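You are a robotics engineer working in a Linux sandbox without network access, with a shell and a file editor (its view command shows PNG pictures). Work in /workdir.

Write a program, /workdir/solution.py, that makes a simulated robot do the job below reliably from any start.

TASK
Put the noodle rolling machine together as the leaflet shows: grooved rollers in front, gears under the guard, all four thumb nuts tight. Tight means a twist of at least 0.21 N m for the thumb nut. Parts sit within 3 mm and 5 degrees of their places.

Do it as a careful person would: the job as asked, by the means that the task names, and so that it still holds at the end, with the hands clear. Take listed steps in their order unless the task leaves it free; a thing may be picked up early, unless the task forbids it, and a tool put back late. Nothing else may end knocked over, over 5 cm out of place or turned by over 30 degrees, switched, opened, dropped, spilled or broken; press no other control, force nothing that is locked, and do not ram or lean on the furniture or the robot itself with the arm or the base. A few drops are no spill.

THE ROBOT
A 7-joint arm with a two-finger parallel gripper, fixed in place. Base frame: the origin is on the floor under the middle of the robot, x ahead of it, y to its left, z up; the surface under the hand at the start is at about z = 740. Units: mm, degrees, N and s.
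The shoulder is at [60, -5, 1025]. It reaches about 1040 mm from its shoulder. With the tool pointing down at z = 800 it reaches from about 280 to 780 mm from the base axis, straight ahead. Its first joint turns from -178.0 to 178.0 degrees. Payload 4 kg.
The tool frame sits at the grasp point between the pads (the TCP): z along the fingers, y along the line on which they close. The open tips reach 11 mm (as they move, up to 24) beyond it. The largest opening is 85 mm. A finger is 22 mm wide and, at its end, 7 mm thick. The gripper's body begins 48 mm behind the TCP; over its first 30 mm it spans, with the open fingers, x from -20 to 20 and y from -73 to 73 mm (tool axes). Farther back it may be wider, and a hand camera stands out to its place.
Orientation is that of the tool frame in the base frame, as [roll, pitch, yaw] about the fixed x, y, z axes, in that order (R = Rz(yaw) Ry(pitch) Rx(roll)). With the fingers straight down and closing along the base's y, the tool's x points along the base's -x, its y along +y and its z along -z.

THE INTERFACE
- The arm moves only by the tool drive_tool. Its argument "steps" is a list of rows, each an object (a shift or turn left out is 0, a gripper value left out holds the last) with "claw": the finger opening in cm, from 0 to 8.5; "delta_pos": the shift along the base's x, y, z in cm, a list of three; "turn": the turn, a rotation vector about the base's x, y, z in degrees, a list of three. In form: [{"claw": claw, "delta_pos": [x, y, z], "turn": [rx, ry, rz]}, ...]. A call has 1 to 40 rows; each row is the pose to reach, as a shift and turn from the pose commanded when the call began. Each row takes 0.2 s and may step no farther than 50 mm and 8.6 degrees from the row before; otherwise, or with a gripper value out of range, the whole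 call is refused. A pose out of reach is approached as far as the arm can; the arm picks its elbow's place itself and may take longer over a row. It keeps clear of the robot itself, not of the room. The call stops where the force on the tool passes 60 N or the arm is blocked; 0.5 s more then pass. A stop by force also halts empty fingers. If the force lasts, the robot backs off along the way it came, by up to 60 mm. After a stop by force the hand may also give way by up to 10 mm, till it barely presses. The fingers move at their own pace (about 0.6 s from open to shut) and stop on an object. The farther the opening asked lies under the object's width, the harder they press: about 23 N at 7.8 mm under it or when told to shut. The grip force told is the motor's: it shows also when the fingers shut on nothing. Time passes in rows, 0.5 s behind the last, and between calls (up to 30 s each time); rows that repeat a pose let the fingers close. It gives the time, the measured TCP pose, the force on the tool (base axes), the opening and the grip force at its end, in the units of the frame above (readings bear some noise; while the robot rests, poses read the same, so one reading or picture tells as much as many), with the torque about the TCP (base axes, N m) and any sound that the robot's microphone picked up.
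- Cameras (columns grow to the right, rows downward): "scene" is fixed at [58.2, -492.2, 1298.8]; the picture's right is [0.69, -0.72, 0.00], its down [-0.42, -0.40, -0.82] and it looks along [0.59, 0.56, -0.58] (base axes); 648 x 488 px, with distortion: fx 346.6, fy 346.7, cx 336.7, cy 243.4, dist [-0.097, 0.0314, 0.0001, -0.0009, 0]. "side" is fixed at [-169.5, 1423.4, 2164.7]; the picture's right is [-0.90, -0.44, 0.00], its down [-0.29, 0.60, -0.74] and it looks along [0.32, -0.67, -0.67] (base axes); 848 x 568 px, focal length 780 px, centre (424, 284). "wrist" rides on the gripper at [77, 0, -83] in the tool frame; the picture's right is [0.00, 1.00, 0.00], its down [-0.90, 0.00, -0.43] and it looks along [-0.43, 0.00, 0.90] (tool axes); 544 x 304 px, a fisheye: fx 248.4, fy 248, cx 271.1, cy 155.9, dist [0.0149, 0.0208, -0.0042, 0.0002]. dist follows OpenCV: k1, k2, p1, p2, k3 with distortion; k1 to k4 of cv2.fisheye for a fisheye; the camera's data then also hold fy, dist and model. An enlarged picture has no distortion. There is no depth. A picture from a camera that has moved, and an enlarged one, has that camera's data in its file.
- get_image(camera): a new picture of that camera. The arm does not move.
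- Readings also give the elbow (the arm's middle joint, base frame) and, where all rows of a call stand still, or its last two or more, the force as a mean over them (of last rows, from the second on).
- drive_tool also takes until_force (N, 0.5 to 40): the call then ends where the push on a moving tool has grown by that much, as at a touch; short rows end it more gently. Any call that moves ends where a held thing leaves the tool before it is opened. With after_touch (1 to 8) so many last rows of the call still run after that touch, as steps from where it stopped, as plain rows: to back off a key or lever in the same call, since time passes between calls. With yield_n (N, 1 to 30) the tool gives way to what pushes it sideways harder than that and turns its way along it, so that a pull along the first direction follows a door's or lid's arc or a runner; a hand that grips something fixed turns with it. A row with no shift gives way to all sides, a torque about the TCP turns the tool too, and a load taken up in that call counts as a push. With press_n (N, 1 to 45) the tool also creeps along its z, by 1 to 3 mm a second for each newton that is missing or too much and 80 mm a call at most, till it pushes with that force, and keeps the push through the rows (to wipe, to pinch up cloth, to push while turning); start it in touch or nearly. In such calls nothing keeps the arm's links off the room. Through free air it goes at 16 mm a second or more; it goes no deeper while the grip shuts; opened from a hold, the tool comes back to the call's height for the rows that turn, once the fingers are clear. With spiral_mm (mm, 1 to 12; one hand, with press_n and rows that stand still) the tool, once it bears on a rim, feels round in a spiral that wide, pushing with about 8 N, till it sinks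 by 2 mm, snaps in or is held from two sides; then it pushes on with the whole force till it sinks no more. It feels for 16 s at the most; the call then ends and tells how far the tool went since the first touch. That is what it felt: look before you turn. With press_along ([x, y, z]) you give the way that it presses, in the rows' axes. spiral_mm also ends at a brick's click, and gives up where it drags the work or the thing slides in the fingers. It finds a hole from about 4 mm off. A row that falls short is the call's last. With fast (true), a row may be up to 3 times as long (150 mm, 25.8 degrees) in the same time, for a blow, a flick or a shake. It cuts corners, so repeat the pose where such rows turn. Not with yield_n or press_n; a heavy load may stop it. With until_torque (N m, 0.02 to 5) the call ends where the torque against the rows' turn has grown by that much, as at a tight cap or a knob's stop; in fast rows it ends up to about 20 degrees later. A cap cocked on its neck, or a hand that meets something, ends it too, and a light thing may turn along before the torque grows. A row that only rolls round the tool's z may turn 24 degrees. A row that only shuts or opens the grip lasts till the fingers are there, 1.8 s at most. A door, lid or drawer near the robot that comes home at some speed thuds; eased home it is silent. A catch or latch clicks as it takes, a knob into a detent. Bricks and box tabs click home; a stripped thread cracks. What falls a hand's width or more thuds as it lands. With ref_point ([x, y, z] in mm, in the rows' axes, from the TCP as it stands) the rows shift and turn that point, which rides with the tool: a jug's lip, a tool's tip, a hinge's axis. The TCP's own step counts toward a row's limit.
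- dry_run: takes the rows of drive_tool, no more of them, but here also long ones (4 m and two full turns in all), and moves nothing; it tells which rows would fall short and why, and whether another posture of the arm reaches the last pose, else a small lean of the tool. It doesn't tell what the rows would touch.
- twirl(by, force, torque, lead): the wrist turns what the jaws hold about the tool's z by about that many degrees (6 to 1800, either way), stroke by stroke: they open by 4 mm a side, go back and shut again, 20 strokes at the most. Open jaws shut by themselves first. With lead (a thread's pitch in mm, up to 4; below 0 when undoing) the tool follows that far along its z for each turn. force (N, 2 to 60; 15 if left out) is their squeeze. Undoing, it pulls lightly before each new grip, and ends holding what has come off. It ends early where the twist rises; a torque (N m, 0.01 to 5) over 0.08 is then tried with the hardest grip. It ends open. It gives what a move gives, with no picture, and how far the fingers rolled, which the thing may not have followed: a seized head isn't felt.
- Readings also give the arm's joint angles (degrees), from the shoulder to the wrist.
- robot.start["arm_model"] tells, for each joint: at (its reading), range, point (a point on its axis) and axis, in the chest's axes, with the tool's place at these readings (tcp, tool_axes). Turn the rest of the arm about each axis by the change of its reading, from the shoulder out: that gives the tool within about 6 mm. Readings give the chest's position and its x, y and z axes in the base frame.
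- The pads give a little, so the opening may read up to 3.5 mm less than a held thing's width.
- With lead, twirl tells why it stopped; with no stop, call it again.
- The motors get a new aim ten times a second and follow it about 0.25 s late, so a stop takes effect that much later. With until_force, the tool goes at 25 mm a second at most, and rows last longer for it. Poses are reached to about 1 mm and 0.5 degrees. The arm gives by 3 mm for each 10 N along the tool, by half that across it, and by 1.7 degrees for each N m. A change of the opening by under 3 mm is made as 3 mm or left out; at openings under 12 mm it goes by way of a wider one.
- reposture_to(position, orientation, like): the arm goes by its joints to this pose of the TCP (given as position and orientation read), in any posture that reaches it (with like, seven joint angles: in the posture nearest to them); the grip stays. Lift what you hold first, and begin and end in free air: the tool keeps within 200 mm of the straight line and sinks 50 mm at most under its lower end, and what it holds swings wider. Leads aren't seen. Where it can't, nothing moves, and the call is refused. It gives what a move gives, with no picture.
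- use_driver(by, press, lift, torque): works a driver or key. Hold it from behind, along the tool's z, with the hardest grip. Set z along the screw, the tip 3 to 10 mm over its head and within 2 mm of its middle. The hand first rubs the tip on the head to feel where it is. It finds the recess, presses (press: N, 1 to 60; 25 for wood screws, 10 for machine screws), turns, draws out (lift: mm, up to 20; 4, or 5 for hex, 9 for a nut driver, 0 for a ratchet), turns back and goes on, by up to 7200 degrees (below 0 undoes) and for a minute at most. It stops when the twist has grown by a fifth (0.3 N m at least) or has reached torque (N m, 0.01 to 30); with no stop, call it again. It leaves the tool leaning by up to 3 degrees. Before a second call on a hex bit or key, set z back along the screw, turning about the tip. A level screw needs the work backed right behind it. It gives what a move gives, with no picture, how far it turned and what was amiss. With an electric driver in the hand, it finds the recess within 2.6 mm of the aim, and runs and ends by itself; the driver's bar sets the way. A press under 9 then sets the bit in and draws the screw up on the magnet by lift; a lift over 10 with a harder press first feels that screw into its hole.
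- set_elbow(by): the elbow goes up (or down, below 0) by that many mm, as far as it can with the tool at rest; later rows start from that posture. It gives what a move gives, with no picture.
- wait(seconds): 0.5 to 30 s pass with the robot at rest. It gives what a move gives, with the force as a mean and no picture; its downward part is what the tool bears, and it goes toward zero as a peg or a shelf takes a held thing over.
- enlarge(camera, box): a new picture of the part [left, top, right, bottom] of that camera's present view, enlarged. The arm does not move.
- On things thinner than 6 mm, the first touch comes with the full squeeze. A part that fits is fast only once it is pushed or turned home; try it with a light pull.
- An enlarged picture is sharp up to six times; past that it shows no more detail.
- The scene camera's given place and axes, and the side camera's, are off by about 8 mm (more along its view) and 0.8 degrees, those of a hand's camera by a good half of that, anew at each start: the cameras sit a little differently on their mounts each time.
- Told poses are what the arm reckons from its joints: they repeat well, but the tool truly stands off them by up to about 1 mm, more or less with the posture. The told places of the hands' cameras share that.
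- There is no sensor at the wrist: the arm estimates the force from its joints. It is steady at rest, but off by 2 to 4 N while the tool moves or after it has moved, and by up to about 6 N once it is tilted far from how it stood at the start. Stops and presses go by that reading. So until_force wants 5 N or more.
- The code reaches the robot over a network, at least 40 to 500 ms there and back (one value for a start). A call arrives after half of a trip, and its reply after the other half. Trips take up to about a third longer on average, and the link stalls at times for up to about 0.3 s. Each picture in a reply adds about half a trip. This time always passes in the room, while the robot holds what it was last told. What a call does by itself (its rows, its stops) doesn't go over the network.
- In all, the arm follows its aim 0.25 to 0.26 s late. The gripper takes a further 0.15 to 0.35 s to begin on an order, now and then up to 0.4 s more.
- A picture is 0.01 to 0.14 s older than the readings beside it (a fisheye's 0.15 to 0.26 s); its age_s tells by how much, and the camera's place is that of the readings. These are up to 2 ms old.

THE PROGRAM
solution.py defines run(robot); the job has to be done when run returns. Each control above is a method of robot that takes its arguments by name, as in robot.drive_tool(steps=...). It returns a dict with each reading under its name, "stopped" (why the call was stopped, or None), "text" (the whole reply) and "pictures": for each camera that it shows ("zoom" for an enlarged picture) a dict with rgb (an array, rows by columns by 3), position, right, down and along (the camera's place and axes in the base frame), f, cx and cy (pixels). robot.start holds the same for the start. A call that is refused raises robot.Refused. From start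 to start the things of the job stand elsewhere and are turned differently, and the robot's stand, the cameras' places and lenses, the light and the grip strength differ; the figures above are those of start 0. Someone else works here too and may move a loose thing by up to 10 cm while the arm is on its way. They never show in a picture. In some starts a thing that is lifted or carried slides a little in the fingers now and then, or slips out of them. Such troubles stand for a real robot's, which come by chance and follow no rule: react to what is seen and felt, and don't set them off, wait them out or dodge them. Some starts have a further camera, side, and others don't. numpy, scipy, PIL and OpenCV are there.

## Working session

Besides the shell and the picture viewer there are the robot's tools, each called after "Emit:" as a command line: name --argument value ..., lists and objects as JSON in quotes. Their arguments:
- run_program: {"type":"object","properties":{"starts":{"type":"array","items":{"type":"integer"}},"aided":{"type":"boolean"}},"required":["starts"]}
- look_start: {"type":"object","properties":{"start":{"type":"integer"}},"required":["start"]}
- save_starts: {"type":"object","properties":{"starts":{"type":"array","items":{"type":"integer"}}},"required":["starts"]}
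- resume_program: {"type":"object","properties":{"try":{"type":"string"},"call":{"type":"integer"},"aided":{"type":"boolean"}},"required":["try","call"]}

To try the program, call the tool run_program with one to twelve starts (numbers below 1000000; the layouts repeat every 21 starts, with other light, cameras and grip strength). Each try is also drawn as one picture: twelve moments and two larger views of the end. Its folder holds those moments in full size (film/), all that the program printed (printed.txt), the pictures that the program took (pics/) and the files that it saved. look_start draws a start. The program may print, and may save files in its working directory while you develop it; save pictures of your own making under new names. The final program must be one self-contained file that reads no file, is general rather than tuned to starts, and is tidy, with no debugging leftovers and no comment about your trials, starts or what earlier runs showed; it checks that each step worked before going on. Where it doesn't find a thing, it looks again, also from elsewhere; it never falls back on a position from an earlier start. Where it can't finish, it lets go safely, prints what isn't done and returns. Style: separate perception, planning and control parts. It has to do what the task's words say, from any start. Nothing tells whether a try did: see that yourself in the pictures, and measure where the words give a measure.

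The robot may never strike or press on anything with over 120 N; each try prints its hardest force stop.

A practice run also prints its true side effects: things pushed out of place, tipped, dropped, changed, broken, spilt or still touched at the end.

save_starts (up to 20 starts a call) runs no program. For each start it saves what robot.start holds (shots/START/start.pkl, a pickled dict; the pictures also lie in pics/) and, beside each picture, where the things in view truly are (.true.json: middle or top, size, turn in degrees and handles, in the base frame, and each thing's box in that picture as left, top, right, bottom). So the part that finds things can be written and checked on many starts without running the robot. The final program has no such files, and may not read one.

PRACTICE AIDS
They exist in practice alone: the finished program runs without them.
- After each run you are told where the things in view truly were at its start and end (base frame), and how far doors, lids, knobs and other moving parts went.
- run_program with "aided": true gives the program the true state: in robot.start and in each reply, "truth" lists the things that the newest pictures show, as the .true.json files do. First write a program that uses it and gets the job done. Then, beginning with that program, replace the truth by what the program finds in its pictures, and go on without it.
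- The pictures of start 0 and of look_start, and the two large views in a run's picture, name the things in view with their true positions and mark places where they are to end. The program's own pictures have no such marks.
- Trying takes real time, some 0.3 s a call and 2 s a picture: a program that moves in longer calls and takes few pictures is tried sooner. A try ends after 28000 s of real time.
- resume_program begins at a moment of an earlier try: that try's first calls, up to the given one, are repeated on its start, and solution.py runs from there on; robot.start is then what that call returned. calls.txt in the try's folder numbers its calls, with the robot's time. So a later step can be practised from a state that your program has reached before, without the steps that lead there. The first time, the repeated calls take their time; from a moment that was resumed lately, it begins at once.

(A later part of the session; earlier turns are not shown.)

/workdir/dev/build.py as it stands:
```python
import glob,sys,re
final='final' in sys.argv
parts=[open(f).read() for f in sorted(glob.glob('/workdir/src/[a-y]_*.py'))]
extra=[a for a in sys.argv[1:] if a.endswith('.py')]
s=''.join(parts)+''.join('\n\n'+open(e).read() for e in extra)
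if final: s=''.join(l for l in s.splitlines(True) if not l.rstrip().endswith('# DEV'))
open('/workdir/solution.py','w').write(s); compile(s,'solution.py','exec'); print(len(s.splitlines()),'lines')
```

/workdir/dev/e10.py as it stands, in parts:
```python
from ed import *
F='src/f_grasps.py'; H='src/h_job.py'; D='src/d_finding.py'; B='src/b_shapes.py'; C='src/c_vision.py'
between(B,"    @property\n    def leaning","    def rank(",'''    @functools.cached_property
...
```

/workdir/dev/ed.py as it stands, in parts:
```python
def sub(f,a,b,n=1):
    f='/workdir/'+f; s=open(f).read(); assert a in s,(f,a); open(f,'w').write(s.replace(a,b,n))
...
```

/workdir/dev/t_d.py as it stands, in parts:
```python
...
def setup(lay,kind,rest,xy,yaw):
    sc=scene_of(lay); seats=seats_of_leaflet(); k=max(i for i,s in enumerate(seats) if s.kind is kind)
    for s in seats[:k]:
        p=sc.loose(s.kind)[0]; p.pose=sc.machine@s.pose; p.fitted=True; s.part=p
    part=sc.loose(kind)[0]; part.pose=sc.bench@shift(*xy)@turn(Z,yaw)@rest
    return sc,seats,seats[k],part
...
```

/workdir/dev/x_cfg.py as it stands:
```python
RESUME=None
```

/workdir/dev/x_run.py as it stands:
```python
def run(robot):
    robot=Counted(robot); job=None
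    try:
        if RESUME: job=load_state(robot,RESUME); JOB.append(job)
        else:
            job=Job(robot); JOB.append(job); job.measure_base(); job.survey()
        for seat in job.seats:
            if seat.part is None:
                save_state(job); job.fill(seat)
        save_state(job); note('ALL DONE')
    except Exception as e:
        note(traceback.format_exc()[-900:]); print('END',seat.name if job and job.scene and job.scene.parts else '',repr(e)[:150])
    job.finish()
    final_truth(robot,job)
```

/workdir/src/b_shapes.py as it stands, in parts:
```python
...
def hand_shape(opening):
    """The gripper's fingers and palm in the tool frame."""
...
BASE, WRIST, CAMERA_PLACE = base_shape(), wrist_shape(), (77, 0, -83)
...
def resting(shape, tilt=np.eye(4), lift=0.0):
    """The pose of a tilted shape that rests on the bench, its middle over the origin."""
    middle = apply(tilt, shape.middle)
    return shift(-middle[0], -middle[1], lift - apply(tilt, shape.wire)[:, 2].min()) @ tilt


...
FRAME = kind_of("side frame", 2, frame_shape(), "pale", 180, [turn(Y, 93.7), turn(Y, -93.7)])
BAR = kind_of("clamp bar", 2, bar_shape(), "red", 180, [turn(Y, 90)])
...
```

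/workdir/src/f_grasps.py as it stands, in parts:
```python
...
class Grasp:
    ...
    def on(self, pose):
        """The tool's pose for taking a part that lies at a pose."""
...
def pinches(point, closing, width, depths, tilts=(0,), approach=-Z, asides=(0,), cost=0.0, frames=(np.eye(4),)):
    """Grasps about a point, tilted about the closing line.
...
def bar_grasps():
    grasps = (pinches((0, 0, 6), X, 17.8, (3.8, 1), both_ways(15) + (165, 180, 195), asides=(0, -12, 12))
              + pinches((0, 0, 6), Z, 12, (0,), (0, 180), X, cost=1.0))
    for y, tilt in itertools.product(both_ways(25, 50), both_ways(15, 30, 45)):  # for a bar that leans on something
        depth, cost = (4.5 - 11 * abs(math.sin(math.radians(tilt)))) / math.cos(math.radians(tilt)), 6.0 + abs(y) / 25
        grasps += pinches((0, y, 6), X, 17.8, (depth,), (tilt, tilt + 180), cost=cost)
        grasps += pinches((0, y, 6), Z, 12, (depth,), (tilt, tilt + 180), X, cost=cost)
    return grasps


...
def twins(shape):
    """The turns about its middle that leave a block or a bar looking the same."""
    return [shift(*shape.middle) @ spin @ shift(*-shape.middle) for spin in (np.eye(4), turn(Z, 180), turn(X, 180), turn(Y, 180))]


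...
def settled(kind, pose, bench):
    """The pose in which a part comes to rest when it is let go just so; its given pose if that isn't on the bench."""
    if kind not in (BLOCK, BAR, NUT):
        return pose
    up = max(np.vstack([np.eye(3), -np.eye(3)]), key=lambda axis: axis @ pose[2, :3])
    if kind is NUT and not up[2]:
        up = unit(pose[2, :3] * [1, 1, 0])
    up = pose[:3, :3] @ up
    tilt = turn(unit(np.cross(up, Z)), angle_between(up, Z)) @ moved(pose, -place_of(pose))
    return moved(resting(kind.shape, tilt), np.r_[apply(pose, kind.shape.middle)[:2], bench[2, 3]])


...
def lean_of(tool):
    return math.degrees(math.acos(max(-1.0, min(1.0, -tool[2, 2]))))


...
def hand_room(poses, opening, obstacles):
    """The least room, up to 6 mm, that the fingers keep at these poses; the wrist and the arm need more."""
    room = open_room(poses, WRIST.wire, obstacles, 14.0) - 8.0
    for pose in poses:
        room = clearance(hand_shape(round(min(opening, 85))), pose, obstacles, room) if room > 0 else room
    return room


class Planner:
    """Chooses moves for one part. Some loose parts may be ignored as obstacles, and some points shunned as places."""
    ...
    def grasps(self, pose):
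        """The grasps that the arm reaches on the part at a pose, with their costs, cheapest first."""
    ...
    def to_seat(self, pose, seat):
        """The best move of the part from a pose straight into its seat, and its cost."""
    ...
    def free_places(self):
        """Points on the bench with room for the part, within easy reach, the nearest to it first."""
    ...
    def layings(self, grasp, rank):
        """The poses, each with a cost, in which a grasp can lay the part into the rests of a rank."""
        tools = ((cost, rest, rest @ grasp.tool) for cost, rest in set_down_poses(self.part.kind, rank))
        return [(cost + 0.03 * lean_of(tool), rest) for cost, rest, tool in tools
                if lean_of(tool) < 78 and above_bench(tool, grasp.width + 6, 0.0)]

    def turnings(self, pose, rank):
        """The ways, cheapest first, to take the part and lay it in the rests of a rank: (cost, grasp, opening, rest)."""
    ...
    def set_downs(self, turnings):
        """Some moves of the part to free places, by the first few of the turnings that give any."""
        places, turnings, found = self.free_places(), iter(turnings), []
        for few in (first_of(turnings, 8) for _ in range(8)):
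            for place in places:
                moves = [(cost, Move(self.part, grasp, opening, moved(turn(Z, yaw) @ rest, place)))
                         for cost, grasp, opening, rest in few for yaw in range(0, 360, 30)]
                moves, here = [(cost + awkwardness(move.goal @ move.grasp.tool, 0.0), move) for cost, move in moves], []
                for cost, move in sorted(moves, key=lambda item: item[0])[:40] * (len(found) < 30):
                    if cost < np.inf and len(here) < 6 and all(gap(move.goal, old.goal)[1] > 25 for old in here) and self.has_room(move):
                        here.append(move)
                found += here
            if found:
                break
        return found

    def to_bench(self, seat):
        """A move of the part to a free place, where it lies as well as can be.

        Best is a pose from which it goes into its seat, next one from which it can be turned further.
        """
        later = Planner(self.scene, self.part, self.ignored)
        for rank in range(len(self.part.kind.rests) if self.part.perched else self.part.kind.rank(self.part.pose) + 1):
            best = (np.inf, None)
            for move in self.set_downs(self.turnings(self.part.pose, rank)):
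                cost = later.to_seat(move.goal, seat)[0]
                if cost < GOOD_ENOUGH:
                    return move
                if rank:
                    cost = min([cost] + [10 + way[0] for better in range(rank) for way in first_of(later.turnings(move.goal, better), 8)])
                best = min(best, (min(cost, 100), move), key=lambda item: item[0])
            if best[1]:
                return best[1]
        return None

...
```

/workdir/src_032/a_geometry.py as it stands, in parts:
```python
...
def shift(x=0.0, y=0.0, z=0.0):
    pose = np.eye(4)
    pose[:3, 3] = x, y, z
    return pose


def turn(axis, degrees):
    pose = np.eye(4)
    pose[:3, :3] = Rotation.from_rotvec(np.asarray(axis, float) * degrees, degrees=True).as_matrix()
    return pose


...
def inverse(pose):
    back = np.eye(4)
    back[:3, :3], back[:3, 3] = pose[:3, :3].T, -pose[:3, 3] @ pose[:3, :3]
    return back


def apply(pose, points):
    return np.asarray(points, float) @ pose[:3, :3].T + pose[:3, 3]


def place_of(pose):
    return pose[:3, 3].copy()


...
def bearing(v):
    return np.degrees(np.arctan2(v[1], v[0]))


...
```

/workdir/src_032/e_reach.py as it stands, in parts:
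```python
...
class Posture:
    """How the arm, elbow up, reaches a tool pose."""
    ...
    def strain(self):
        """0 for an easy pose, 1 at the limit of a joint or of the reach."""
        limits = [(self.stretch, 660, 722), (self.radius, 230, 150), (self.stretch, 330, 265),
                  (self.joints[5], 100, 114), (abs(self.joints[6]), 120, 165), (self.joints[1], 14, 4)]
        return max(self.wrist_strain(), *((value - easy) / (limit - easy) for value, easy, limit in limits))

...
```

```bash
cd /workdir; sed -n 1,290p src/h_job.py
```

```text
# ======================================================================================
# Control: the job
# ======================================================================================

CALIBRATION_VIEWS = [(135, 45, 330), (100, 10, 260), (60, 45, 380), (20, 20, 300), (-20, 0, 380), (-60, 40, 280),
                     (-100, 15, 400), (-135, 45, 320)]
SURVEY_POINTS = [(-110, -450), (230, -450), (230, -150), (-110, -150), (-110, 150), (230, 150), (230, 450), (-110, 450)]
STROKE = 7.5 * 360 / KNURL_RIDGES  # ends between two ridges, so a nut that turned along looks different
MOVES_PER_SEAT = 16


class Job:
    """Looks, picks and places until the machine is together."""

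    def __init__(self, robot):
        self.arm = Arm(robot)
        self.camera = HandCamera(self.arm)
        self.scene, self.seats = None, seats_of_leaflet()
        self.held, self.hold = None, None

    # ---- moving through free air ----

    def cloud(self):
        points = hand_cloud(self.arm.opening)
        return np.vstack([points, apply(self.hold, self.held.part.kind.shape.sketch)]) if self.held else points

    def surroundings(self):
        return self.scene.surroundings(*([self.held.part] if self.held else []))

    def check_grip(self):
        if self.held and (self.arm.opening < max(self.held.grasp.width - 6, 0.3) or self.arm.lost_hold):
            self.lose_part("slipped out of the fingers")

    def lose_part(self, how):
        part, self.held = self.held.part, None
        self.scene.forget(part, apply(self.arm.tool @ self.hold, part.kind.shape.middle))
        raise Setback(f"the {part.kind.name} {how}")

    def must(self, arrived, what):
        self.check_grip()
        if not arrived:
            raise Setback(what)

    def cross(self, goal):
        risk = self.scene.drop_risk if self.held else lambda points: 3 * rise(points[:, 2], BENCH_HEIGHT + 150, BENCH_HEIGHT + 110)
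        path = plan_path(self.arm.tool, self.arm.roll, goal, self.cloud(), self.surroundings(), risk)
        if path is None:
            raise Setback("no free path")
        self.must(self.arm.follow(path, 30.0 if self.held else 44.0), "stopped on the way")

    def go_home(self):
        self.cross(home_pose(self.arm.tool))
        if self.arm.drift > 15 and not self.arm.reposture():
            self.cross(home_pose(self.arm.tool, lean=65))  # the wrist can turn over only where it is nearly straight
            self.arm.reposture()
            self.cross(home_pose(self.arm.tool))

    def travel(self, goal):
        """Goes to a pose in free air, and raises the elbow, which drifts aside on the way."""
        try:
            self.cross(goal)
        except Setback:
            if self.arm.reply["stopped"] or self.arm.lost_hold:
                raise
            self.go_home()
            self.cross(goal)
        if self.arm.drift > 15:
            self.arm.raise_elbow()
        if self.arm.drift > 60:
            self.go_home()
            self.cross(goal)

    def withdraw(self, direction, least=0.0):
        goal = way_out(self.arm.tool, direction, self.cloud(), self.surroundings(), least)
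        self.must(self.arm.drive(paced(straight(self.arm.tool, goal), 20.0) + [goal]), "stopped while withdrawing")

    # ---- looking ----

    def view_from(self, point, radius, options):
        tool = best_viewpoint(self.camera.mount, point, options, self.cloud(), self.surroundings())
        if tool is None:
            return []
        self.travel(tool)
        return [self.camera.picture(point, radius)]

    def view_from_above(self, point, radius, distance, side=0, slant=0):
        side += bearing(point - SHOULDER)
        return self.view_from(point, radius, [
            (abs(tilted - slant) / 10 + abs(turned) / 40 + more / 50, distance + more, side + turned, tilted, 18)
            for tilted in range(-45, 41, 5) for turned in both_ways(30, 60) for more in (0, 100)])

    def far_views(self):
        """Views from the cameras in the room, and then from the hand's, high over several sides."""
        yield from (fixed_view(picture) for name, picture in self.arm.robot.start["pictures"].items() if name != "wrist")
        for side in both_ways(45):
            stances = stances_through([stance_of(self.arm.tool, self.arm.roll), np.r_[480 * heading(side) + 110 * Z, 0, 0, 0]])
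            self.arm.follow([self.arm.tool] + [pose_of(stance) for stance in stances])
            yield self.camera.picture(apply(self.arm.tool, 400 * Z), 450)

    def measure_base(self):
        for machine in map(find_base, self.far_views()):
            if machine is not None and self.calibrate_on(machine):
                return
        raise Impasse("the base is nowhere to be seen")

    def calibrate_on(self, machine):
        """Measures the base and the hand camera's place together, from close views; tells whether these show the base."""
        self.scene, middle, views = Scene(machine), apply(machine, (0, -10, 40)), []
        self.go_home()
        for side, slant, distance in CALIBRATION_VIEWS:
            side += bearing(middle - SHOULDER)
            views += self.view_from(middle, 165, [
                (less / 20 + more / 60 + abs(turned) / 20, distance + more, side + turned, slant - less, 25)
                for less in (0, 10, 20, 30) for more in (0, 50, 100) for turned in both_ways(15)])
        self.camera.gain = bench_gain(views, self.scene.machine)
        for view in views:
            view.gain = self.camera.gain
        for spread in (10, 4):
            found = calibrate(views, self.scene.machine, spread)
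            if found is None:
                return False
            self.scene.machine, correction = found
            self.camera.mount = self.camera.mount @ correction
            for view in views:
                view.pose = view.pose @ correction
        return True

    def survey(self, side=0, fallen=False):
        """Looks over the whole bench, and gives the parts that are newly found."""
        views = []
        for x, y in SURVEY_POINTS:
            views += self.view_from_above(apply(self.scene.bench, (x, y, 0)), 275, 540, side)
        if self.scene.leaflet is None:
            self.scene.chart(views)
        self.scene.prune(views)
        found = self.scene.find_flat(views, (self.scene.bench, *self.scene.limits), fallen)
        dump('survey', views, self.scene.bodies())  # DEV
        note('survey: missing', [(k.name, self.scene.missing(k)) for k in PARTS if self.scene.missing(k)])  # DEV
        return found

    def review(self, point):
        """Looks round a point of the bench from two sides."""
        area = self.scene.area_round(point, 170)
        views = [view for side in (-60, 60) for view in self.view_from_above(place_of(area[0]), 200, 380, side, 15)]
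        self.scene.prune(views)
        dump('review', views, self.scene.bodies())  # DEV
        self.examine(self.scene.find_flat(views, area, fallen=True))
        self.examine(self.scene.find_perched(views, area))
        note('  review', point, 'missing', [(k.name, self.scene.missing(k)) for k in PARTS if self.scene.missing(k)])  # DEV

    def examine(self, parts):
        """Looks closely, from all sides, at those of some newly found parts that aren't beyond doubt."""
        for part in parts:
            if part.perched or part.merit < 0.82:
                radius = part.kind.shape.radius
                views = [view for side, slant in ((-85, 25), (0, 10), (85, 25), (0, -25))
                         for view in self.view_from_above(part.middle, radius + 30, 170 + 1.5 * radius, side, slant)]
                dump('examine', views, self.scene.bodies())  # DEV
                if views:
                    self.scene.reconsider(part, views)

    def look_for(self, kind):
        """Searches for a part round the place where one was lost, and everywhere if there is no other."""
        point = self.scene.last_seen.get(kind)
        if point is not None:
            for side in range(0, 360, 90):
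                if not self.scene.loose(kind):
                    self.review(point + 200 * heading(side))
        for side, fallen in ((0, False), (60, True)):
            if not self.scene.loose(kind):
                self.examine(self.survey(side, fallen))
        if not self.scene.loose(kind):
            raise Impasse(f"a {kind.name} is nowhere to be seen")

    def observe(self, part):
        """Measures a loose part anew from where the hand is."""
        kind, others = part.kind, self.scene.bodies(part)
        view = self.camera.picture(part.middle, kind.shape.radius + 12)
        if view.shows(skin_in_sight(kind.shape, part.pose, view.eye, 40)[0], others).mean() < 0.3:
            return
        turns = twins(kind.shape)[:2 if kind is GUARD and kind.rank(part.pose) == 0 else 1]
        guesses = [dataclasses.replace(part, pose=part.pose @ spin) for spin in turns]
        merit, seen = max(((refit(guess, [view], others), guess) for guess in guesses), key=lambda item: item[0])
        note('  see', part.kind.name, '%.2f' % merit, untwist(inverse(part.pose) @ seen.pose))  # DEV
        dump('see', [view], [seen.body], others)  # DEV
        if merit < 0.5:
            self.scene.misses.append(part.pose)
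            self.scene.forget(part, part.middle)
            raise Setback(f"the {kind.name} isn't where it was")
        if kind is NUT:
            seen.pose = seen.pose @ turn(Z, -untwist(inverse(part.pose) @ seen.pose)[5])
        turned, part.pose = gap(part.pose, seen.pose)[1], seen.pose
        if turned > 15:
            raise Setback(f"the {kind.name} lies otherwise than it seemed")

    def measure_hold(self):
        """Measures how the held part sits in the fingers, where it may have slid."""
        shape, tool = self.held.part.kind.shape, self.arm.tool
        view = self.camera.picture(apply(tool @ self.hold, shape.middle), shape.radius + 10)
        pose, merit = fit_in_hand(self.held.part.kind, tool @ self.hold, view, tool)
        note('  hold %.2f' % merit, untwist(inverse(tool) @ pose @ inverse(self.hold)), 'width', self.arm.opening, 'F', self.arm.force)  # DEV
        dump('hold', [view], [(shape, pose)])  # DEV
        self.check_grip()
        if merit > 0.5:
            self.hold = inverse(tool) @ pose
            slid, turned = gap(self.held.grasp.tool, inverse(self.hold))
            if slid > 20 or turned > 15:
                self.give_up_move()
                raise Setback(f"the {self.held.part.kind.name} has slid far in the fingers")
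        return merit > 0.5

    def give_up_move(self):
        """Makes the move under way one that only lays the held part down."""
        self.held = Planner(self.scene, self.held.part).lay_down(Grasp(inverse(self.hold), self.held.grasp.width, 0.0))

    def machine_near(self, seat):
        """The machine's frame as the hand camera shows it round a seat."""
        scene, target = self.scene, place_of(self.scene.machine @ seat.pose)
        hidden_by = [(self.held.part.kind.shape, self.arm.tool @ self.hold)]
        hidden_by += [part.body for part in scene.loose() if part is not self.held.part]
        if seat.guide is None:
            view = self.camera.picture((target + place_of(scene.machine)) / 2 + 20 * Z, 150)
            machine = scene.local_correction(view, target, hidden_by) @ scene.machine
            dump('machine', [view], [(s, machine @ inverse(scene.machine) @ p) for s, p in scene.assembly()])  # DEV
        else:
            guide = seat.guide.part
            view = self.camera.picture(target + 15 * Z, 70)
            pivot = shift(*target) @ turn(Z, bearing(scene.machine[:3, 0]))
            spread = (0.7, 2.0 if guide.kind is DRIVE else 0.7, 0.3, 0.03, 0.03, 0.2)
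            pose = fine_fit([guide.body], [view], pivot, spread, hidden_by + scene.assembly(guide),
                            reaches=(8, 6, 4, 3, 2.5)) @ guide.pose
            dump('machine', [view], [(guide.kind.shape, pose)])  # DEV
            machine = pose @ inverse(seat.guide.nominal(scene.machine, pose))
        note('  machine', untwist(inverse(scene.machine @ shift(*place_of(seat.pose))) @ machine @ shift(*place_of(seat.pose))))  # DEV
        return machine

    def seen_seated(self, seat, without=None, least=0.45):
        """The pose of the part that is in a seat, as seen from here or else from two more sides; None if none is."""
        shape, others = seat.kind.shape, self.scene.bodies(without)
        middle = apply(self.scene.machine @ seat.pose, shape.middle)
        for side in (None, -60, 60):
            views = ([self.camera.picture(middle, shape.radius + 25)] if side is None else
                     self.view_from_above(middle, shape.radius + 25, 150 + 1.5 * shape.radius, side, 25))
            pose, merit = fit_in_seat(seat, self.scene.machine, views, others) if views else (None, 0)
            if merit > least:
                return pose
        return None

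    # ---- handling ----

    def pick(self, move):
        arm, part, grasp = self.arm, move.part, move.grasp
        arm.set_opening(move.opening)
        tool = grasp.on(part.pose)
        self.travel(way_out(tool, -tool[:3, 2], self.cloud(), self.surroundings(), 80))
        self.observe(part)
        tool = grasp.on(part.pose)
        reached = arm.line(tool @ shift(z=-45), 20.0) and arm.slide(place_of(tool) - place_of(arm.tool), 5.0, until_force=8)
        note('  at grasp', untwist(inverse(tool) @ arm.tool), arm.reply['stopped'])  # DEV
        if reached:
            arm.set_opening(0)
            note('  closed', arm.opening, arm.reply['gripper_force'], untwist(inverse(tool) @ arm.tool), arm.force)  # DEV
        excess, askew = arm.opening - grasp.width, 0.6 * abs(grasp.skew)
        if not reached or not -min(5, grasp.width - 0.3) < excess < 2 + askew:
            arm.set_opening(move.opening)
            self.withdraw(-tool[:3, 2], 80)
            self.scene.forget(part, part.middle)
            raise Setback(f"the grasp on the {part.kind.name} failed")
        if grasp.skew:
            jammed = dataclasses.replace(grasp, skew=grasp.skew * rise(excess, 0, askew))
            part.pose = tool @ inverse(jammed.on(part.pose)) @ part.pose
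        miss = place_of(inverse(arm.tool) @ tool) * [1, 0, 1]
        self.held, self.hold = move, shift(*miss) @ inverse(tool) @ part.pose
        self.withdraw(way_up(part, tool, arm.opening, self.scene.obstacles(part)), 20)

    def release(self, opening):
        self.held.part.pose, self.held = self.arm.tool @ self.hold, None
        self.arm.set_opening(opening)

    def push_along(self, way, goal, beyond, speed, force):
        """Slides along a way to so far beyond a pose, or till it is blocked; gives what is left to that pose."""
        def left():
            return (place_of(goal) - place_of(self.arm.tool)) @ way

        if left() + beyond > 0.3:
            self.arm.slide((left() + beyond) * way, speed, until_force=force)
        note('    push left %.1f' % left(), 'off', (inverse(goal) @ self.arm.tool)[:3, 3], 'F', self.arm.force, self.arm.reply['stopped'])  # DEV
        self.check_grip()
```

```bash
cd /workdir; sed -n 290,540p src/h_job.py
```

```text
        self.check_grip()
        return left()

    def set_down(self, goal):
        arm = self.arm
        self.travel(way_out(goal @ inverse(self.hold), Z, self.cloud(), self.surroundings(), 30))
        self.measure_hold()
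        tool = goal @ inverse(self.hold)
        if arm.line(moved(tool, 10 * Z), 15.0, until_force=8):
            self.push_along(-Z, tool, 3.0, 1.5, 6)
        self.check_grip()
        part = self.held.part
        part.perched &= goal is part.pose
        self.release(arm.opening + 14)
        part.pose = goal if part.perched else settled(part.kind, goal, self.scene.bench)
        self.withdraw(-arm.tool[:3, 2], 80)
        self.observe(part)

    def enter(self, move):
        """Brings the held part into its seat as far as the hand takes it; gives the tool's pose for that."""
        arm, seat = self.arm, move.seat
        way = self.scene.machine[:3, :3] @ seat.way
        before = moved(move.goal @ inverse(self.hold), -(seat.travel + 10) * way)
        self.travel(way_out(before, Z, self.cloud(), self.surroundings()))
        self.must(self.measure_hold(), f"the {seat.name} isn't seen well in the fingers")
        goal = self.machine_near(seat) @ inverse(self.scene.machine) @ move.goal
        tool = goal @ inverse(self.hold)
        if abs(way[2]) < 0.5:
            self.must(arm.line(moved(tool, -(seat.travel + 10) * way), 15.0), "stopped before the seat")
        arm.aim(moved(tool, -(seat.travel + 3) * way), place_of(self.hold))
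        note('  aimed', untwist(inverse(moved(goal, -(seat.travel + 3) * way)) @ arm.tool @ self.hold))  # DEV
        axis = self.scene.machine[:3, 1]
        for nudge in ((0, 0, 8), (0, 1.2, 8), (1.2, 0.5, 8), (-1.2, 0.5, 8)):
            if seat.kind is GUARD:  # its foot is too far from the fingers to be felt in
                arm.aim(moved(tool, self.scene.machine[:3, :3] @ nudge), place_of(self.hold))
            left = self.push_along(way, tool, seat.press, 1.5, 7)
            if left < (7 if seat.kind in ROLLERS else 2.5):
                return tool
            if seat.kind is not GUARD:
                arm.feel_in(way)
                note('    felt', [l for l in arm.reply['text'].splitlines() if 'went' in l or 'stopped' in l])  # DEV
            if seat.kind in ROLLERS:  # the slots don't hold it along its axis
                arm.slide((place_of(tool) - place_of(arm.tool)) @ axis * axis, 1.5, until_force=7)
        arm.slide((place_of(tool) - place_of(arm.tool)) @ way * way - (seat.travel + 10) * way, 6.0)
        self.must(False, f"the {seat.name} doesn't go in")

    def tighten(self, nut):
        """Screws a thumb nut down to a pose, until the hardest grip slips on it three times without turning it."""
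        arm, angles, lead = self.arm, [], STROKE / 360 * THREAD_PITCH
        start = pose_of(np.r_[place_of(nut) + (4.5 + tip_reach(29)) * Z - SHOULDER, 0, 0, STROKE / 2])
        if lean_of(arm.tool) > 3 or gap(arm.tool, start)[0] > 25:
            self.withdraw(-arm.tool[:3, 2], 40)
            arm.set_opening(40)
            self.travel(moved(start, 40 * Z))
        else:
            arm.spin(stance_of(arm.tool, arm.roll)[5] - STROKE / 2, 40)
        for stroke in range(24):
            if stroke == 0 or max(gap(arm.tool, start)) > 1.2:
                arm.line(start, 12.0)
            turned = arm.spin(STROKE, 0, lead)
            note('    stroke', stroke, apply(inverse(self.scene.machine), place_of(arm.tool)), 'w', arm.opening, 'F', arm.force, arm.reply['torque'], arm.reply['stopped'], arm.reply['joint angles'])  # DEV
            if not turned or abs(arm.opening - 28.5) > 3:
                arm.set_opening(40)
                return False
            arm.spin(-STROKE, 40, -lead)
            if stroke >= 10:
                angles.append(knurl_angle(self.camera.picture(apply(nut, NUT.shape.middle), 22), nut))
                note('    knurl %.1f' % angles[-1])  # DEV
            if len(angles) >= 4 and np.abs(wrap(np.diff(angles[-4:]) * KNURL_RIDGES)).max() < 4 * KNURL_RIDGES:
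                return True
        return False

    def come_down(self, place, closing, opening):
        """Lowers the upright tool to a place, its fingers closing along a line; gives that pose."""
        tool = min((frame(place, np.cross(s * closing, -Z), s * closing, -Z) for s in SIGNS), key=lambda pose: Posture(pose).strain())
        self.arm.set_opening(opening)
        self.travel(way_out(tool, Z, hand_cloud(opening), self.surroundings(), 40))
        self.arm.aim(moved(tool, 10 * Z), np.zeros(3))
        self.arm.slide(-10 * Z, 3.0, until_force=8)
        return tool

    def slide_home(self, part, goal):
        """Pinches the wheel or a roller at its very top, where the fingers clear the machine, and slides it along its axis."""
        arm, axis = self.arm, self.scene.machine[:3, 1]
        closing, width, height = (axis, 16, 36.5) if part.kind is WHEEL else (np.cross(axis, Z), 32, -2)
        rest = (place_of(goal) - place_of(part.pose)) @ axis
        tool = self.come_down(place_of(part.pose) + (height + tip_reach(width)) * Z, closing, width + 9)
        arm.set_opening(0)
        note('  home', arm.opening, rest, untwist(inverse(tool) @ arm.tool), arm.force)  # DEV
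        for _ in range(2):
            self.push_along(np.sign(rest) * axis, moved(tool, rest * axis), 0.3, 1.5, 7)
        arm.set_opening(width + 5)
        self.withdraw(Z, 60)

    def square_table(self, goal):
        """Pushes on the feed table's rear edge with both fingers, which turns it square on its post."""
        back, left = self.scene.machine[:3, :2].T
        tool = self.come_down(place_of(goal) + (26 + 11 + 10) * back + (41 + tip_reach(76)) * Z, left, 76)
        self.push_along(-back, moved(tool, -10 * back), 0.8, 1.5, 6)
        self.arm.slide(8 * back, 4.0)
        self.withdraw(Z, 80)

    def ease_upright(self, goal):
        """Lets the guard, which leans on the inner finger, down along that finger's tip; falling upright, it would skid."""
        arm = self.arm
        inner = -np.sign(arm.tool[:3, 1] @ goal[:3, 0])
        tip = np.array([0, inner * arm.opening / 2, tip_reach(arm.opening)])
        tool = turn(goal[:3, 1], 16) @ arm.tool
        end = apply(goal, (-15.5, apply(inverse(goal) @ arm.tool, tip)[1], 90))
        arm.line(moved(tool, end - apply(tool, tip)), 3.0, until_force=6)
        note('  eased', apply(inverse(goal) @ arm.tool, tip), arm.force, arm.reply['stopped'])  # DEV
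        arm.slide(12 * Z, 2.0)

    def install(self, move):
        arm, seat, part, machine = self.arm, move.seat, move.part, self.scene.machine
        tool = self.enter(move)
        if seat.kind is GUARD:
            tool = moved(tool, -3.3 * machine[:3, 1])  # snug against the rail
            arm.aim(tool, place_of(self.hold))
            self.push_along(-Z, tool, 2.7, 1.0, 5)
        self.release(move.grasp.width + {FEED_TABLE: 5, GUARD: 6}.get(seat.kind, 8))
        nominal = machine @ seat.nominal(machine, part.pose)
        if seat.kind is NUT:
            return self.fasten(seat, part)
        if seat.kind is GUARD:
            self.ease_upright(nominal)
        if seat.kind is WHEEL:
            self.withdraw(-arm.tool[:3, 2], 30)
            self.slide_home(part, nominal)
            part.pose = nominal
        else:
            part.pose = nominal
            self.withdraw(-arm.tool[:3, 2], 60)
        self.confirm(seat, part)

    def fasten(self, seat, nut):
        """Makes tight a nut that sits on its stud."""
        nut.pose = shift(*nut.pose[:2, 3], (self.scene.machine @ seat.pose)[2, 3])
        tight = any(self.tighten(nut.pose) for _ in range(2))
        self.withdraw(Z, 60)
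        if not tight:
            self.scene.forget(nut, nut.middle)
            raise Setback(f"the {seat.name} doesn't get tight")
        self.confirm(seat, nut)

    def confirm(self, seat, part):
        """Checks that a part is in its seat, and sets right what is only out along its axis or turned on its post."""
        for tries_left in (2, 1, 0):
            pose = self.seen_seated(seat, part)
            if pose is None:
                self.scene.forget(part, part.middle)
                raise Setback(f"the {seat.name} isn't seen in its place")
            part.pose, nominal = pose, self.scene.machine @ seat.nominal(self.scene.machine, pose)
            distance, angle = gap(nominal, pose)
            if tries_left and seat.kind in (WHEEL, *ROLLERS) and abs((inverse(nominal) @ pose)[0, 3]) > 1.6:
                self.slide_home(part, nominal)
            elif tries_left and seat.kind is FEED_TABLE and angle > 2:
                self.square_table(nominal)
            else:
                break
        if distance > 3 or (angle > 5 and seat.kind is not NUT):
            raise Setback(f"the {seat.name} is out of its place")
        seat.part, part.fitted = part, True

    # ---- the job as a whole ----

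    def recover(self, seat):
        """Looks for what was lost: in the seat, if it was lost over that, and round about."""
        scene = self.scene
        while scene.unreviewed and any(map(scene.missing, PARTS)):
            point = scene.unreviewed.pop()
            over_seat = np.linalg.norm((point - place_of(scene.machine @ seat.pose))[:2]) < 40
            pose = self.seen_seated(seat, least=0.7) if over_seat and scene.missing(seat.kind) and seat.kind is not NUT else None
            if pose is not None:
                scene.parts.append(Thing(seat.kind, pose))
                return self.confirm(seat, scene.parts[-1])
            self.review(point)
        scene.unreviewed = []
        for nut in scene.loose(NUT) if seat.kind is NUT else []:
            offset = inverse(scene.machine @ seat.pose) @ nut.pose
            if np.linalg.norm(offset[:2, 3]) < 4 and offset[2, 3] < 9.5 and offset[2, 2] > 0.9:
                return self.fasten(seat, nut)

    def advance(self, seat):
        """Carries out one move toward filling a seat."""
        if self.held is None:
            self.recover(seat)
            if seat.part is not None:
                return
            self.look_for(seat.kind)
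            move = plan_rescue(self.scene, self.seats) or plan_move(self.scene, seat, self.seats)
            if move is None:
                raise Impasse(f"no way is found to fetch the {seat.name}")
            note(seat.name, '<-', move.part.kind.name, move.part.middle, 'seat' if move.seat else 'bench', 'w', move.grasp.width, move.opening, 'lean %.0f' % lean_of(move.part.pose @ move.grasp.tool), 'skew', move.grasp.skew, 't', self.arm.reply['time_s'])  # DEV
            self.pick(move)
        if self.held.attempts >= 2:
            self.give_up_move()
        self.held.attempts += 1
        if self.held.seat:
            self.install(self.held)
        else:
            self.set_down(self.held.goal)

    def fill(self, seat):
        for _ in range(MOVES_PER_SEAT):
            try:
                self.advance(seat)
            except Setback as setback:
                print(f"Trying again: {setback}.")
                note('SETBACK', setback)  # DEV
                self.get_clear()
            if seat.part is not None:
                return
        raise Impasse(f"the {seat.name} couldn't be fitted")

    def get_clear(self):
        """Takes the hand out of a tight place."""
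        with contextlib.suppress(Setback):
            self.withdraw(Z if self.held else -self.arm.tool[:3, 2], 20)

    def finish(self):
        """Puts back what the hand still holds, or else lowers it where it is, and takes the hand away."""
        arm = self.arm
        with contextlib.suppress(Setback, arm.robot.Refused):
            if self.held:
                self.give_up_move()
                self.set_down(self.held.goal)
        with contextlib.suppress(Setback, arm.robot.Refused):
            if self.held:
                arm.slide((BENCH_HEIGHT - arm.tool[2, 3]) * Z, 5.0, until_force=6)
                self.release(arm.opening + 14)
            if self.scene:
                self.get_clear()
                self.cross(home_pose(arm.tool))


def run(robot):
    job = Job(robot)
    try:
        job.measure_base()
        job.survey()
        for seat in job.seats:
            job.fill(seat)
    except (Impasse, Setback, robot.Refused) as reason:
        print(f"Stopped: {reason}.")
    job.finish()
    left = [seat.name for seat in job.seats if seat.part is None]
    print("Not fitted: " + ", ".join(left) + "." if left else "The machine is together.")
```

```bash
cd /workdir/dev; export OMP_NUM_THREADS=1; cat > t_e.py <<'E'
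from t_d import *
for depth in (0,-2,-3,-4):
  for tl in (48,52):
    g=pinches((0, 0, 6), Z, 12, (depth,), (0, 180), X, cost=1.0)[0]
    out=[]
    for rest in [r@t for r in BAR.rests[0] for t in twins(BAR.shape)]:
        for s in (1,-1):
            tool=resting(BAR.shape,turn(Y,s*tl)@rest)@g.tool
            if lean_of(tool)<78: out.append((round(lean_of(tool)),[round((shape.sketch @ tool[2, :3]).min() + tool[2, 3],1) for shape in (hand_shape(12),hand_shape(15),hand_shape(18), WRIST)]))
    print(depth,tl,out[:2])
E
timeout 300 python t_e.py; grep -n "BAR" ../src_027/f_grasps.py | head; timeout 500 python t_all.py 5 1 bar
```

```text
0 48 [(42, [np.float64(1.0), np.float64(-0.0), np.float64(-1.0), np.float64(74.5)]), (42, [np.float64(1.0), np.float64(-0.0), np.float64(-1.0), np.float64(74.5)])]
0 52 [(38, [np.float64(2.3), np.float64(1.4), np.float64(0.6), np.float64(79.9)]), (38, [np.float64(2.3), np.float64(1.4), np.float64(0.6), np.float64(79.9)])]
-2 48 [(42, [np.float64(2.4), np.float64(1.5), np.float64(0.5), np.float64(75.9)]), (42, [np.float64(2.4), np.float64(1.5), np.float64(0.5), np.float64(75.9)])]
-2 52 [(38, [np.float64(3.9), np.float64(3.0), np.float64(2.1), np.float64(81.5)]), (38, [np.float64(3.9), np.float64(3.0), np.float64(2.1), np.float64(81.5)])]
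-3 48 [(42, [np.float64(3.2), np.float64(2.2), np.float64(1.3), np.float64(76.7)]), (42, [np.float64(3.2), np.float64(2.2), np.float64(1.3), np.float64(76.7)])]
-3 52 [(38, [np.float64(4.7), np.float64(3.8), np.float64(2.9), np.float64(82.3)]), (38, [np.float64(4.7), np.float64(3.8), np.float64(2.9), np.float64(82.3)])]
-4 48 [(42, [np.float64(3.9), np.float64(3.0), np.float64(2.0), np.float64(77.4)]), (42, [np.float64(3.9), np.float64(3.0), np.float64(2.0), np.float64(77.4)])]
-4 52 [(38, [np.float64(5.5), np.float64(4.6), np.float64(3.7), np.float64(83.0)]), (38, [np.float64(5.5), np.float64(4.6), np.float64(3.7), np.float64(83.0)])]
70:    BAR: pinches((0, 0, 6), X, 17.8, (3.8, 1), both_ways(15) + (165, 180, 195), asides=(0, -12, 12))
91:    if kind in (BLOCK, BAR):
95:    tilts = {BAR: [(Y, 48), (Y, -48)], BLOCK: [(axis, 20) for axis in (X, -X, Y, -Y)],
138:    seats += [Seat(f"{side} bar", BAR, at(0, y, FRAME_TOP), STUD_TOP - FRAME_TOP, twins(BAR.shape))
140:    seats += [Seat(f"{name} nut", NUT, at(sign * STUD_X, y, BAR_TOP), STUD_TOP - BAR_TOP - 8,
176:    if kind not in (BLOCK, BAR, NUT):
clamp bar 1 [ -49. -246.]  [w12 sk0 0/0 1s] [w12 sk0 0/0 1s] [w12 sk0 0/0 1s] [w12 sk0 0/0 1s] [w12 sk0 0/0 1s] [w12 sk0 0/0 1s] LOOP!!
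```

```bash
cd /workdir/dev; export OMP_NUM_THREADS=1; cat > e12.py <<'E'
from ed import *
sub('src/f_grasps.py',"pinches((0, 0, 6), Z, 12, (0,), (0, 180), X, cost=1.0))","pinches((0, 0, 6), Z, 12, (-3.2,), (0, 180), X, cost=1.0))")
sub('src/f_grasps.py',"""            for place in places:
                moves =""","""            for place in itertools.takewhile(lambda _: len(found) < 30, places):
                moves =""")
sub('src/f_grasps.py',"[:40] * (len(found) < 30):","[:40]:")
E
python e12.py; ./b.sh x_run.py; timeout 250 python t_all.py 5 1 bar;  timeout 300 python t_d.py
```

```text
2497 lines
clamp bar 1 [ -49. -246.]  [w12 sk0 0/42 0s] [w12 sk0 0/42 0s] [w12 sk0 0/42 0s] [w12 sk0 0/42 0s] [w12 sk0 0/42 0s] [w12 sk0 0/42 0s] LOOP!!
[(np.float64(7.2), 12, 15, 0), (7.5, 12, 30, 0), (np.float64(7.7), 12, 15, 0), (np.float64(8.0), 12, 15, 0), (8.2, 12, 45, 0), (np.float64(8.4), 12, 15, 0), (8.5, 12, 45, 0), (8.5, 12, 30, 0), (8.5, 12, 30, 0), (8.7, 12, 15, 0)]
1.0 44.124983587979294 [np.float64(-3.8717800921094394), np.float64(50.68797101281656)]
1.0 44.124983587979294 [np.float64(-3.8717800921094323), np.float64(50.687971012816575)]
1.0 44.124983587979294 [np.float64(-3.8717800921094323), np.float64(50.68797101281656)]
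1.0 44.12498358797929 [np.float64(-3.8717800921094323), np.float64(50.687971012816575)]
('side frame', array([-155.  ,  -74.  ,   12.39]), array([ 265.19, -366.88,   15.42]), 46.4, 4, 4, array([-1.  ,  0.  , -0.06]), 0)
('side frame', array([ 224.61, -390.39,   12.39]), array([ 265.19, -366.88,   15.42]), 46.4, 4, 4, array([-1.  ,  0.  , -0.06]), 0)
[]
[(3.9, 46.4, 19, 1, None), (4.2, 46.4, 19, 1, None), (4.7, 46.4, 34, 1, None), (4.7, 46.4, 34, 1, None), (4.9, 46.4, 34, 1, None), (4.9, 46.4, 34, 1, None), (np.float64(5.5), 46.4, 49, 1, None), (np.float64(5.8), 46.4, 49, 1, None), (np.float64(7.1), 46.4, 64, 1, None)]
```

```bash
cd /workdir/dev; export OMP_NUM_THREADS=1; cat > e13.py <<'E'
from ed import *
sub('src/f_grasps.py',"key=lambda axis: axis @ pose[2, :3])","key=lambda axis: axis @ (pose[2, :3] / np.ptp(kind.shape.wire, axis=0)))")
E
python e13.py; ./b.sh x_run.py; for l in 5 12 2; do timeout 150 python t_all.py $l 1 bar; done; timeout 200 python t_all.py 7 2 nut block
```

```text
2497 lines
clamp bar 1 [ -49. -246.]  [w12 sk0 0/42 0s] [w18 sk0 0/0 0s]
clamp bar 1 [-31. 269.]  [w12 sk0 0/42 0s] [w18 sk0 0/0 0s]
clamp bar 1 [-181.  145.]  [w12 sk0 0/42 0s] [w18 sk0 0/0 0s]
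bearing block 1 [-109. -142.]  [w25 sk0 0/0 2s] [w25 sk0 15/55 1s] [w25 sk0 0/0 0s]
bearing block 2 [-162.   48.]  [w22 sk0 15/55 2s] [w25 sk0 0/0 0s]
thumb nut 1 [-132. -295.]  [w29 sk0 30/60 0s]
thumb nut 2 [ -69. -212.]  [w29 sk0 60/30 1s] [w29 sk0 45/45 0s]
```

```bash
cd /workdir/dev; export OMP_NUM_THREADS=1; cat > t_e.py <<'E'
from t_d import *
sc,seats,seat,part=setup(12,FRAME,FRAME.rests[1][0],(-155,-74),30)
P=Planner(sc,part)
print(P.free_places and [apply(inverse(sc.bench),p)[:2].round() for p in P.free_places()])
print(len(list(P.turnings(part.pose,0))))
for c,g in P.grasps(part.pose):
    if P.layings(g,0):
        tool=g.on(part.pose); poses=[tool @ shift(z=-b) for b in (0,15,35,60)]
        print(round(c,1),round(lean_of(tool)),[round(lean_of(r@g.tool)) for _,r in P.layings(g,0)],round(Posture(poses[-1]).strain(),2),[(round(hand_room(poses[:2],g.width+m,[part.body]),1),round(hand_room(poses,g.width+m,P.obstacles),1)) for m in (9,6,3.5)])
cv2.imwrite('/workdir/pics/a.png',top(sc,s=0.6))
E
timeout 300 python t_e.py
```

```text
[array([ 225., -390.]), array([  45., -270.]), array([-135.,  510.]), array([ 225., -480.]), array([ -75., -510.]), array([-45., 510.]), array([ 45., 510.]), array([  15., -360.]), array([ 105., -210.]), array([ 165., -330.]), array([ -45., -240.]), array([  15., -450.]), array([ 135., -510.]), array([ 135., -420.]), array([ 285., -270.]), array([-135.,  420.]), array([-75., 210.]), array([135., 510.])]
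0
3.9 19 [75] 0.0 [(np.float64(-0.9), np.float64(-8.4)), (np.float64(-1.4), np.float64(-8.3)), (np.float64(-1.8), np.float64(-7.7))]
4.2 19 [75] 0.0 [(np.float64(2.0), np.float64(-7.2)), (np.float64(2.4), np.float64(-7.1)), (np.float64(1.8), np.float64(-7.7))]
4.7 34 [60] 0.0 [(np.float64(-1.8), np.float64(-3.1)), (np.float64(-2.1), np.float64(-3.1)), (np.float64(-2.2), np.float64(-3.1))]
4.9 34 [60] 0.0 [(np.float64(-0.2), np.float64(-2.4)), (np.float64(-0.4), np.float64(-2.4)), (np.float64(-0.4), np.float64(-2.4))]
```

```bash
cd /workdir/dev; export OMP_NUM_THREADS=1; cat > t_e.py <<'E'
from t_d import *
sc,seats,seat,part=setup(12,FRAME,FRAME.rests[1][0],(-155,-74),30)
P=Planner(sc,part)
for m in P.set_downs(P.turnings(part.pose,1))[:12]:
    print(apply(inverse(sc.bench),place_of(m.goal)).round(), round(bearing(m.goal[:3,2])), len(list(P.turnings(m.goal,0))))
    for c,g in P.grasps(m.goal):
      if P.layings(g,0) and lean_of(g.on(m.goal))<25:
        tool=g.on(m.goal); poses=[tool @ shift(z=-b) for b in (0,15,35,60)]
        print('    ',round(c,1),round(lean_of(tool)),round(Posture(poses[-1]).strain(),2),[(round(float(hand_room(poses[:2],g.width+k,[(FRAME.shape,m.goal)])),1),round(float(hand_room(poses,g.width+k,P.obstacles)),1)) for k in (9,6,3.5)])
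E
timeout 300 python t_e.py
```

```text
[ 265. -367.   15.] -150 0
     3.9 19 0.0 [(-0.9, -7.2), (-1.4, -7.2), (-1.8, -7.2)]
     4.2 19 0.0 [(2.0, -9.9), (2.4, -9.9), (1.8, -9.9)]
[ 248. -431.   15.] 120 1
     3.9 19 0.0 [(-0.9, 6.0), (-1.4, 6.0), (-1.8, 6.0)]
     4.2 19 0.0 [(2.0, 6.0), (2.4, 6.0), (1.8, 6.0)]
[ 248. -350.   15.] -120 1
     4.7 19 0.71 [(-0.9, 6.0), (-1.4, 6.0), (-1.8, 6.0)]
     4.9 19 0.72 [(2.0, 6.0), (2.4, 6.0), (1.8, 6.0)]
[ 272. -390.   15.] 180 0
     4.5 19 0.56 [(-0.9, -8.5), (-1.4, -8.5), (-1.8, -8.5)]
     4.8 19 0.56 [(2.0, -8.8), (2.4, -8.8), (1.8, -8.8)]
[-95. 533.  15.] -150 1
     4.0 19 0.12 [(-0.9, 6.0), (-1.4, 6.0), (-1.8, 6.0)]
     4.2 19 0.12 [(2.0, 6.0), (2.4, 6.0), (1.8, 6.0)]
[-159.  550.   15.] -60 1
     3.9 19 0.0 [(-0.9, 6.0), (-1.4, 6.0), (-1.8, 6.0)]
     4.2 19 0.0 [(2.0, 6.0), (2.4, 6.0), (1.8, 6.0)]
[-135.  557.   15.] -90 1
     4.3 19 0.42 [(-0.9, 6.0), (-1.4, 6.0), (-1.8, 6.0)]
     4.5 19 0.42 [(2.0, 6.0), (2.4, 6.0), (1.8, 6.0)]
[-88. 510.  15.] 180 1
     4.2 19 0.37 [(-0.9, 6.0), (-1.4, 6.0), (-1.8, 6.0)]
     4.4 19 0.37 [(2.0, 6.0), (2.4, 6.0), (1.8, 6.0)]
[ 248. -521.   15.] 120 1
     4.0 19 0.19 [(-0.9, 6.0), (-1.4, 6.0), (-1.8, 6.0)]
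     4.3 19 0.19 [(2.0, 6.0), (2.4, 6.0), (1.8, 6.0)]
[ 272. -480.   15.] 180 0
     4.2 19 0.39 [(-0.9, -9.5), (-1.4, -9.5), (-1.8, -9.5)]
     4.5 19 0.4 [(2.0, -9.0), (2.4, -9.0), (1.8, -9.0)]
[ 265. -457.   15.] -150 1
     4.1 19 0.24 [(-0.9, 6.0), (-1.4, 6.0), (-1.8, 6.0)]
     4.3 19 0.24 [(2.0, 6.0), (2.4, 6.0), (1.8, 6.0)]
```

```bash
cd /workdir/dev; export OMP_NUM_THREADS=1; cat > t_e.py <<'E'
from t_d import *
sc,seats,seat,part=setup(12,FRAME,FRAME.rests[1][0],(-155,-74),30)
P=Planner(sc,part)
for m in P.set_downs(P.turnings(part.pose,1))[:4]:
    print(apply(inverse(sc.bench),place_of(m.goal)).round(), round(bearing(m.goal[:3,2])), [w[0] for w in P.turnings(m.goal,0)], P.to_seat(m.goal,seat)[0])
m=P.to_bench(seat); say(sc,m); print(round(bearing(m.goal[:3,2])))
part.pose=m.goal
P=Planner(sc,part); print([w[0] for w in P.turnings(m.goal,0)], len(P.set_downs(P.turnings(m.goal,0))))
E
timeout 300 python t_e.py
```

```text
[ 265. -367.   15.] -150 [] 9.187782240154869
[ 248. -431.   15.] 120 [np.float64(6.934999999999999)] 9.18778224015487
[ 248. -350.   15.] -120 [np.float64(7.675804797330064)] 9.928587037484935
[ 272. -390.   15.] 180 [] 9.805390407730302
('side frame', array([-155.  ,  -74.  ,   12.39]), array([ 265.19, -366.88,   15.42]), 46.4, 4, 4, array([-1.  ,  0.  , -0.06]), 0)
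-150
[] 0
```

```bash
cd /workdir/dev; export OMP_NUM_THREADS=1; cat > e14.py <<'E'
from ed import *
sub('src/f_grasps.py',"cost = min([cost] + [10 + way[0] for better","cost = min([cost + 20] + [way[0] for better")
E
python e14.py; ./b.sh x_run.py; (timeout 550 python t_all.py 12 1 > o1.txt 2>&1 &  timeout 550 python t_all.py 3 5 > o2.txt 2>&1; wait); cat o1.txt o2.txt
```

```text
2497 lines
gear guard 1 [ -49. -246.]  [w4 sk0 9/9 3s] [w4 sk0 36/60 0s] [w19 sk0 0/6 0s]
gear guard 1 [-127. -165.]  [w4 sk0 45/45 0s] [w19 sk0 40/50 0s] [w19 sk0 0/6 0s]
gear guard 1 [108. 127.]  [w4 sk-15 45/45 2s] [w19 sk0 40/50 0s] [w19 sk0 0/6 0s]
gear guard 2 [-104. -229.]  [w4 sk0 45/45 0s] [w19 sk0 40/50 0s] [w19 sk0 0/6 0s]
hand wheel 0 [ -30. -257.]  [w16 sk0 30/0 0s]
hand wheel 0 [-178.    3.]  [w16 sk0 0/0 0s]
hand wheel 0 [-171.   74.]  [w16 sk0 0/0 0s]
hand wheel 1 [  54. -209.]  [w14 sk0 23/69 1s] [w16 sk0 0/0 0s]
hand wheel 1 [-131. -279.]  [w14 sk0 19/61 0s] [w16 sk0 0/0 0s]
hand wheel 1 [-105. -326.]  [w14 sk0 38/61 0s] [w16 sk0 0/0 0s]
hand wheel 2 [ 109. -235.]  [w24 sk0 18/63 2s] [w16 sk0 0/0 0s]
clamp bar 1 [-182.   94.]  [w12 sk0 0/42 0s] [w18 sk0 0/0 0s]
side frame 1 [  68. -290.]  [w46 sk0 4/4 1s] [w46 sk0 19/75 0s] [w18 sk0 10/10 0s]
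side frame 1 [  41. -250.]  [w46 sk0 19/75 0s] [w18 sk0 0/0 0s]
grooved roller 1 [  68. -218.]  [w32 sk0 0/0 0s]
drive roller 1 [ 118. -303.]  [w32 sk0 0/0 0s]
smooth roller 1 [  49. -261.]  [w32 sk0 0/0 0s]
feed table 1 [  19. -291.]  [w60 sk0 16/60 1s] [w53 sk0 30/30 0s]
feed table 1 [ -34. -281.]  [w60 sk0 17/60 1s] [w53 sk0 30/30 0s]
feed table 2 [-188.  -56.]  [w60 sk0 15/15 2s] [w60 sk0 45/58 4s] [w60 sk0 16/60 1s] [w53 sk0 30/30 0s]
bearing block 1 [-157.  133.]  [w25 sk0 15/55 1s] [w25 sk0 0/0 0s]
bearing block 2 [  -2. -195.]  [w22 sk0 15/55 3s] [w25 sk0 0/0 0s]
thumb nut 1 [-150.   94.]  [w29 sk0 45/45 0s]
thumb nut 2 [-188.   -8.]  [w29 sk0 60/30 1s] [w29 sk0 15/75 0s]
gear guard 1 [-101. -296.]  [w4 sk0 9/9 3s] [w4 sk0 36/60 1s] [w19 sk0 0/6 0s]
gear guard 1 [ -63. -301.]  [w19 sk0 40/50 0s] [w19 sk0 0/6 0s]
gear guard 1 [-55. 284.]  [w4 sk0 45/45 0s] [w19 sk0 40/50 0s] [w19 sk0 0/6 0s]
gear guard 2 [  20. -292.]  [w4 sk0 30/60 0s] [w19 sk0 40/50 0s] [w19 sk0 0/6 0s]
hand wheel 0 [  29. -329.]  [w16 sk0 30/0 0s]
hand wheel 0 [ -55. -202.]  [w16 sk0 0/0 0s]
hand wheel 0 [   9. -263.]  [w16 sk0 0/0 0s]
hand wheel 1 [  61. -234.]  [w14 sk0 23/69 1s] [w16 sk0 0/0 0s]
hand wheel 1 [-41. 274.]  [w14 sk0 19/61 0s] [w16 sk0 0/0 0s]
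hand wheel 1 [ -65. -329.]  [w14 sk0 29/61 0s] [w16 sk0 0/0 0s]
hand wheel 2 [  6. 259.]  [w16 sk0 68/5 1s]
clamp bar 1 [  65. -231.]  [w12 sk0 0/42 0s] [w18 sk0 0/0 0s]
side frame 1 [ -48. -234.]  [w46 sk0 4/4 1s] [w46 sk0 19/75 0s] [w18 sk0 0/0 0s]
side frame 1 [  64. -267.]  [w46 sk0 19/75 0s] [w18 sk0 20/20 0s]
grooved roller 1 [  71. -237.]  [w32 sk0 0/0 0s]
drive roller 1 [ -13. -260.]  [w32 sk0 0/0 0s]
smooth roller 1 [ -68. -266.]  [w32 sk0 0/0 0s]
feed table 1 [-181.   -5.]  [w60 sk0 2/2 3s] [w60 sk0 16/60 1s] [w53 sk0 30/30 0s]
feed table 1 [-181.  -44.]  [w60 sk0 17/60 1s] [w53 sk0 30/30 0s]
feed table 2 [  11. -271.]  [w53 sk0 0/0 1s] [w60 sk0 45/58 5s] [w60 sk0 16/60 1s] [w53 sk0 30/30 0s]
bearing block 1 [-172. -149.]  [w25 sk0 15/55 1s] [w25 sk0 0/0 0s]
bearing block 2 [ 19. 243.]  [w22 sk0 15/55 1s] [w25 sk0 0/0 0s]
thumb nut 1 [ 114. -228.]  [w29 sk0 30/60 0s]
thumb nut 2 [ 120. -176.]  [w29 sk0 60/30 1s] [w29 sk0 15/75 0s]
```

```bash
cd /workdir; cp -r src src_034; cd dev; cat x_run.py | head -80; cat b.sh; ls ../runs/033_start33/s | sort -n | tail -8; ./b.sh x_run.py 033_start33/s/567.pkl
```

```text
def run(robot):
    robot=Counted(robot); job=None
    try:
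        if RESUME: job=load_state(robot,RESUME); JOB.append(job)
        else:
            job=Job(robot); JOB.append(job); job.measure_base(); job.survey()
        for seat in job.seats:
            if seat.part is None:
                save_state(job); job.fill(seat)
        save_state(job); note('ALL DONE')
    except Exception as e:
        note(traceback.format_exc()[-900:]); print('END',seat.name if job and job.scene and job.scene.parts else '',repr(e)[:150])
    job.finish()
    final_truth(robot,job)
#!/bin/bash
# b.sh [runfile] [state]
cd /workdir; echo "RESUME=$([ -n "$2" ] && echo "'/workdir/runs/$2'" || echo None)" > dev/x_cfg.py; python dev/build.py dev/x_dev.py dev/x_cfg.py dev/${1:-x_run.py}
269.pkl
304.pkl
350.pkl
366.pkl
384.pkl
438.pkl
512.pkl
567.pkl
2497 lines
```

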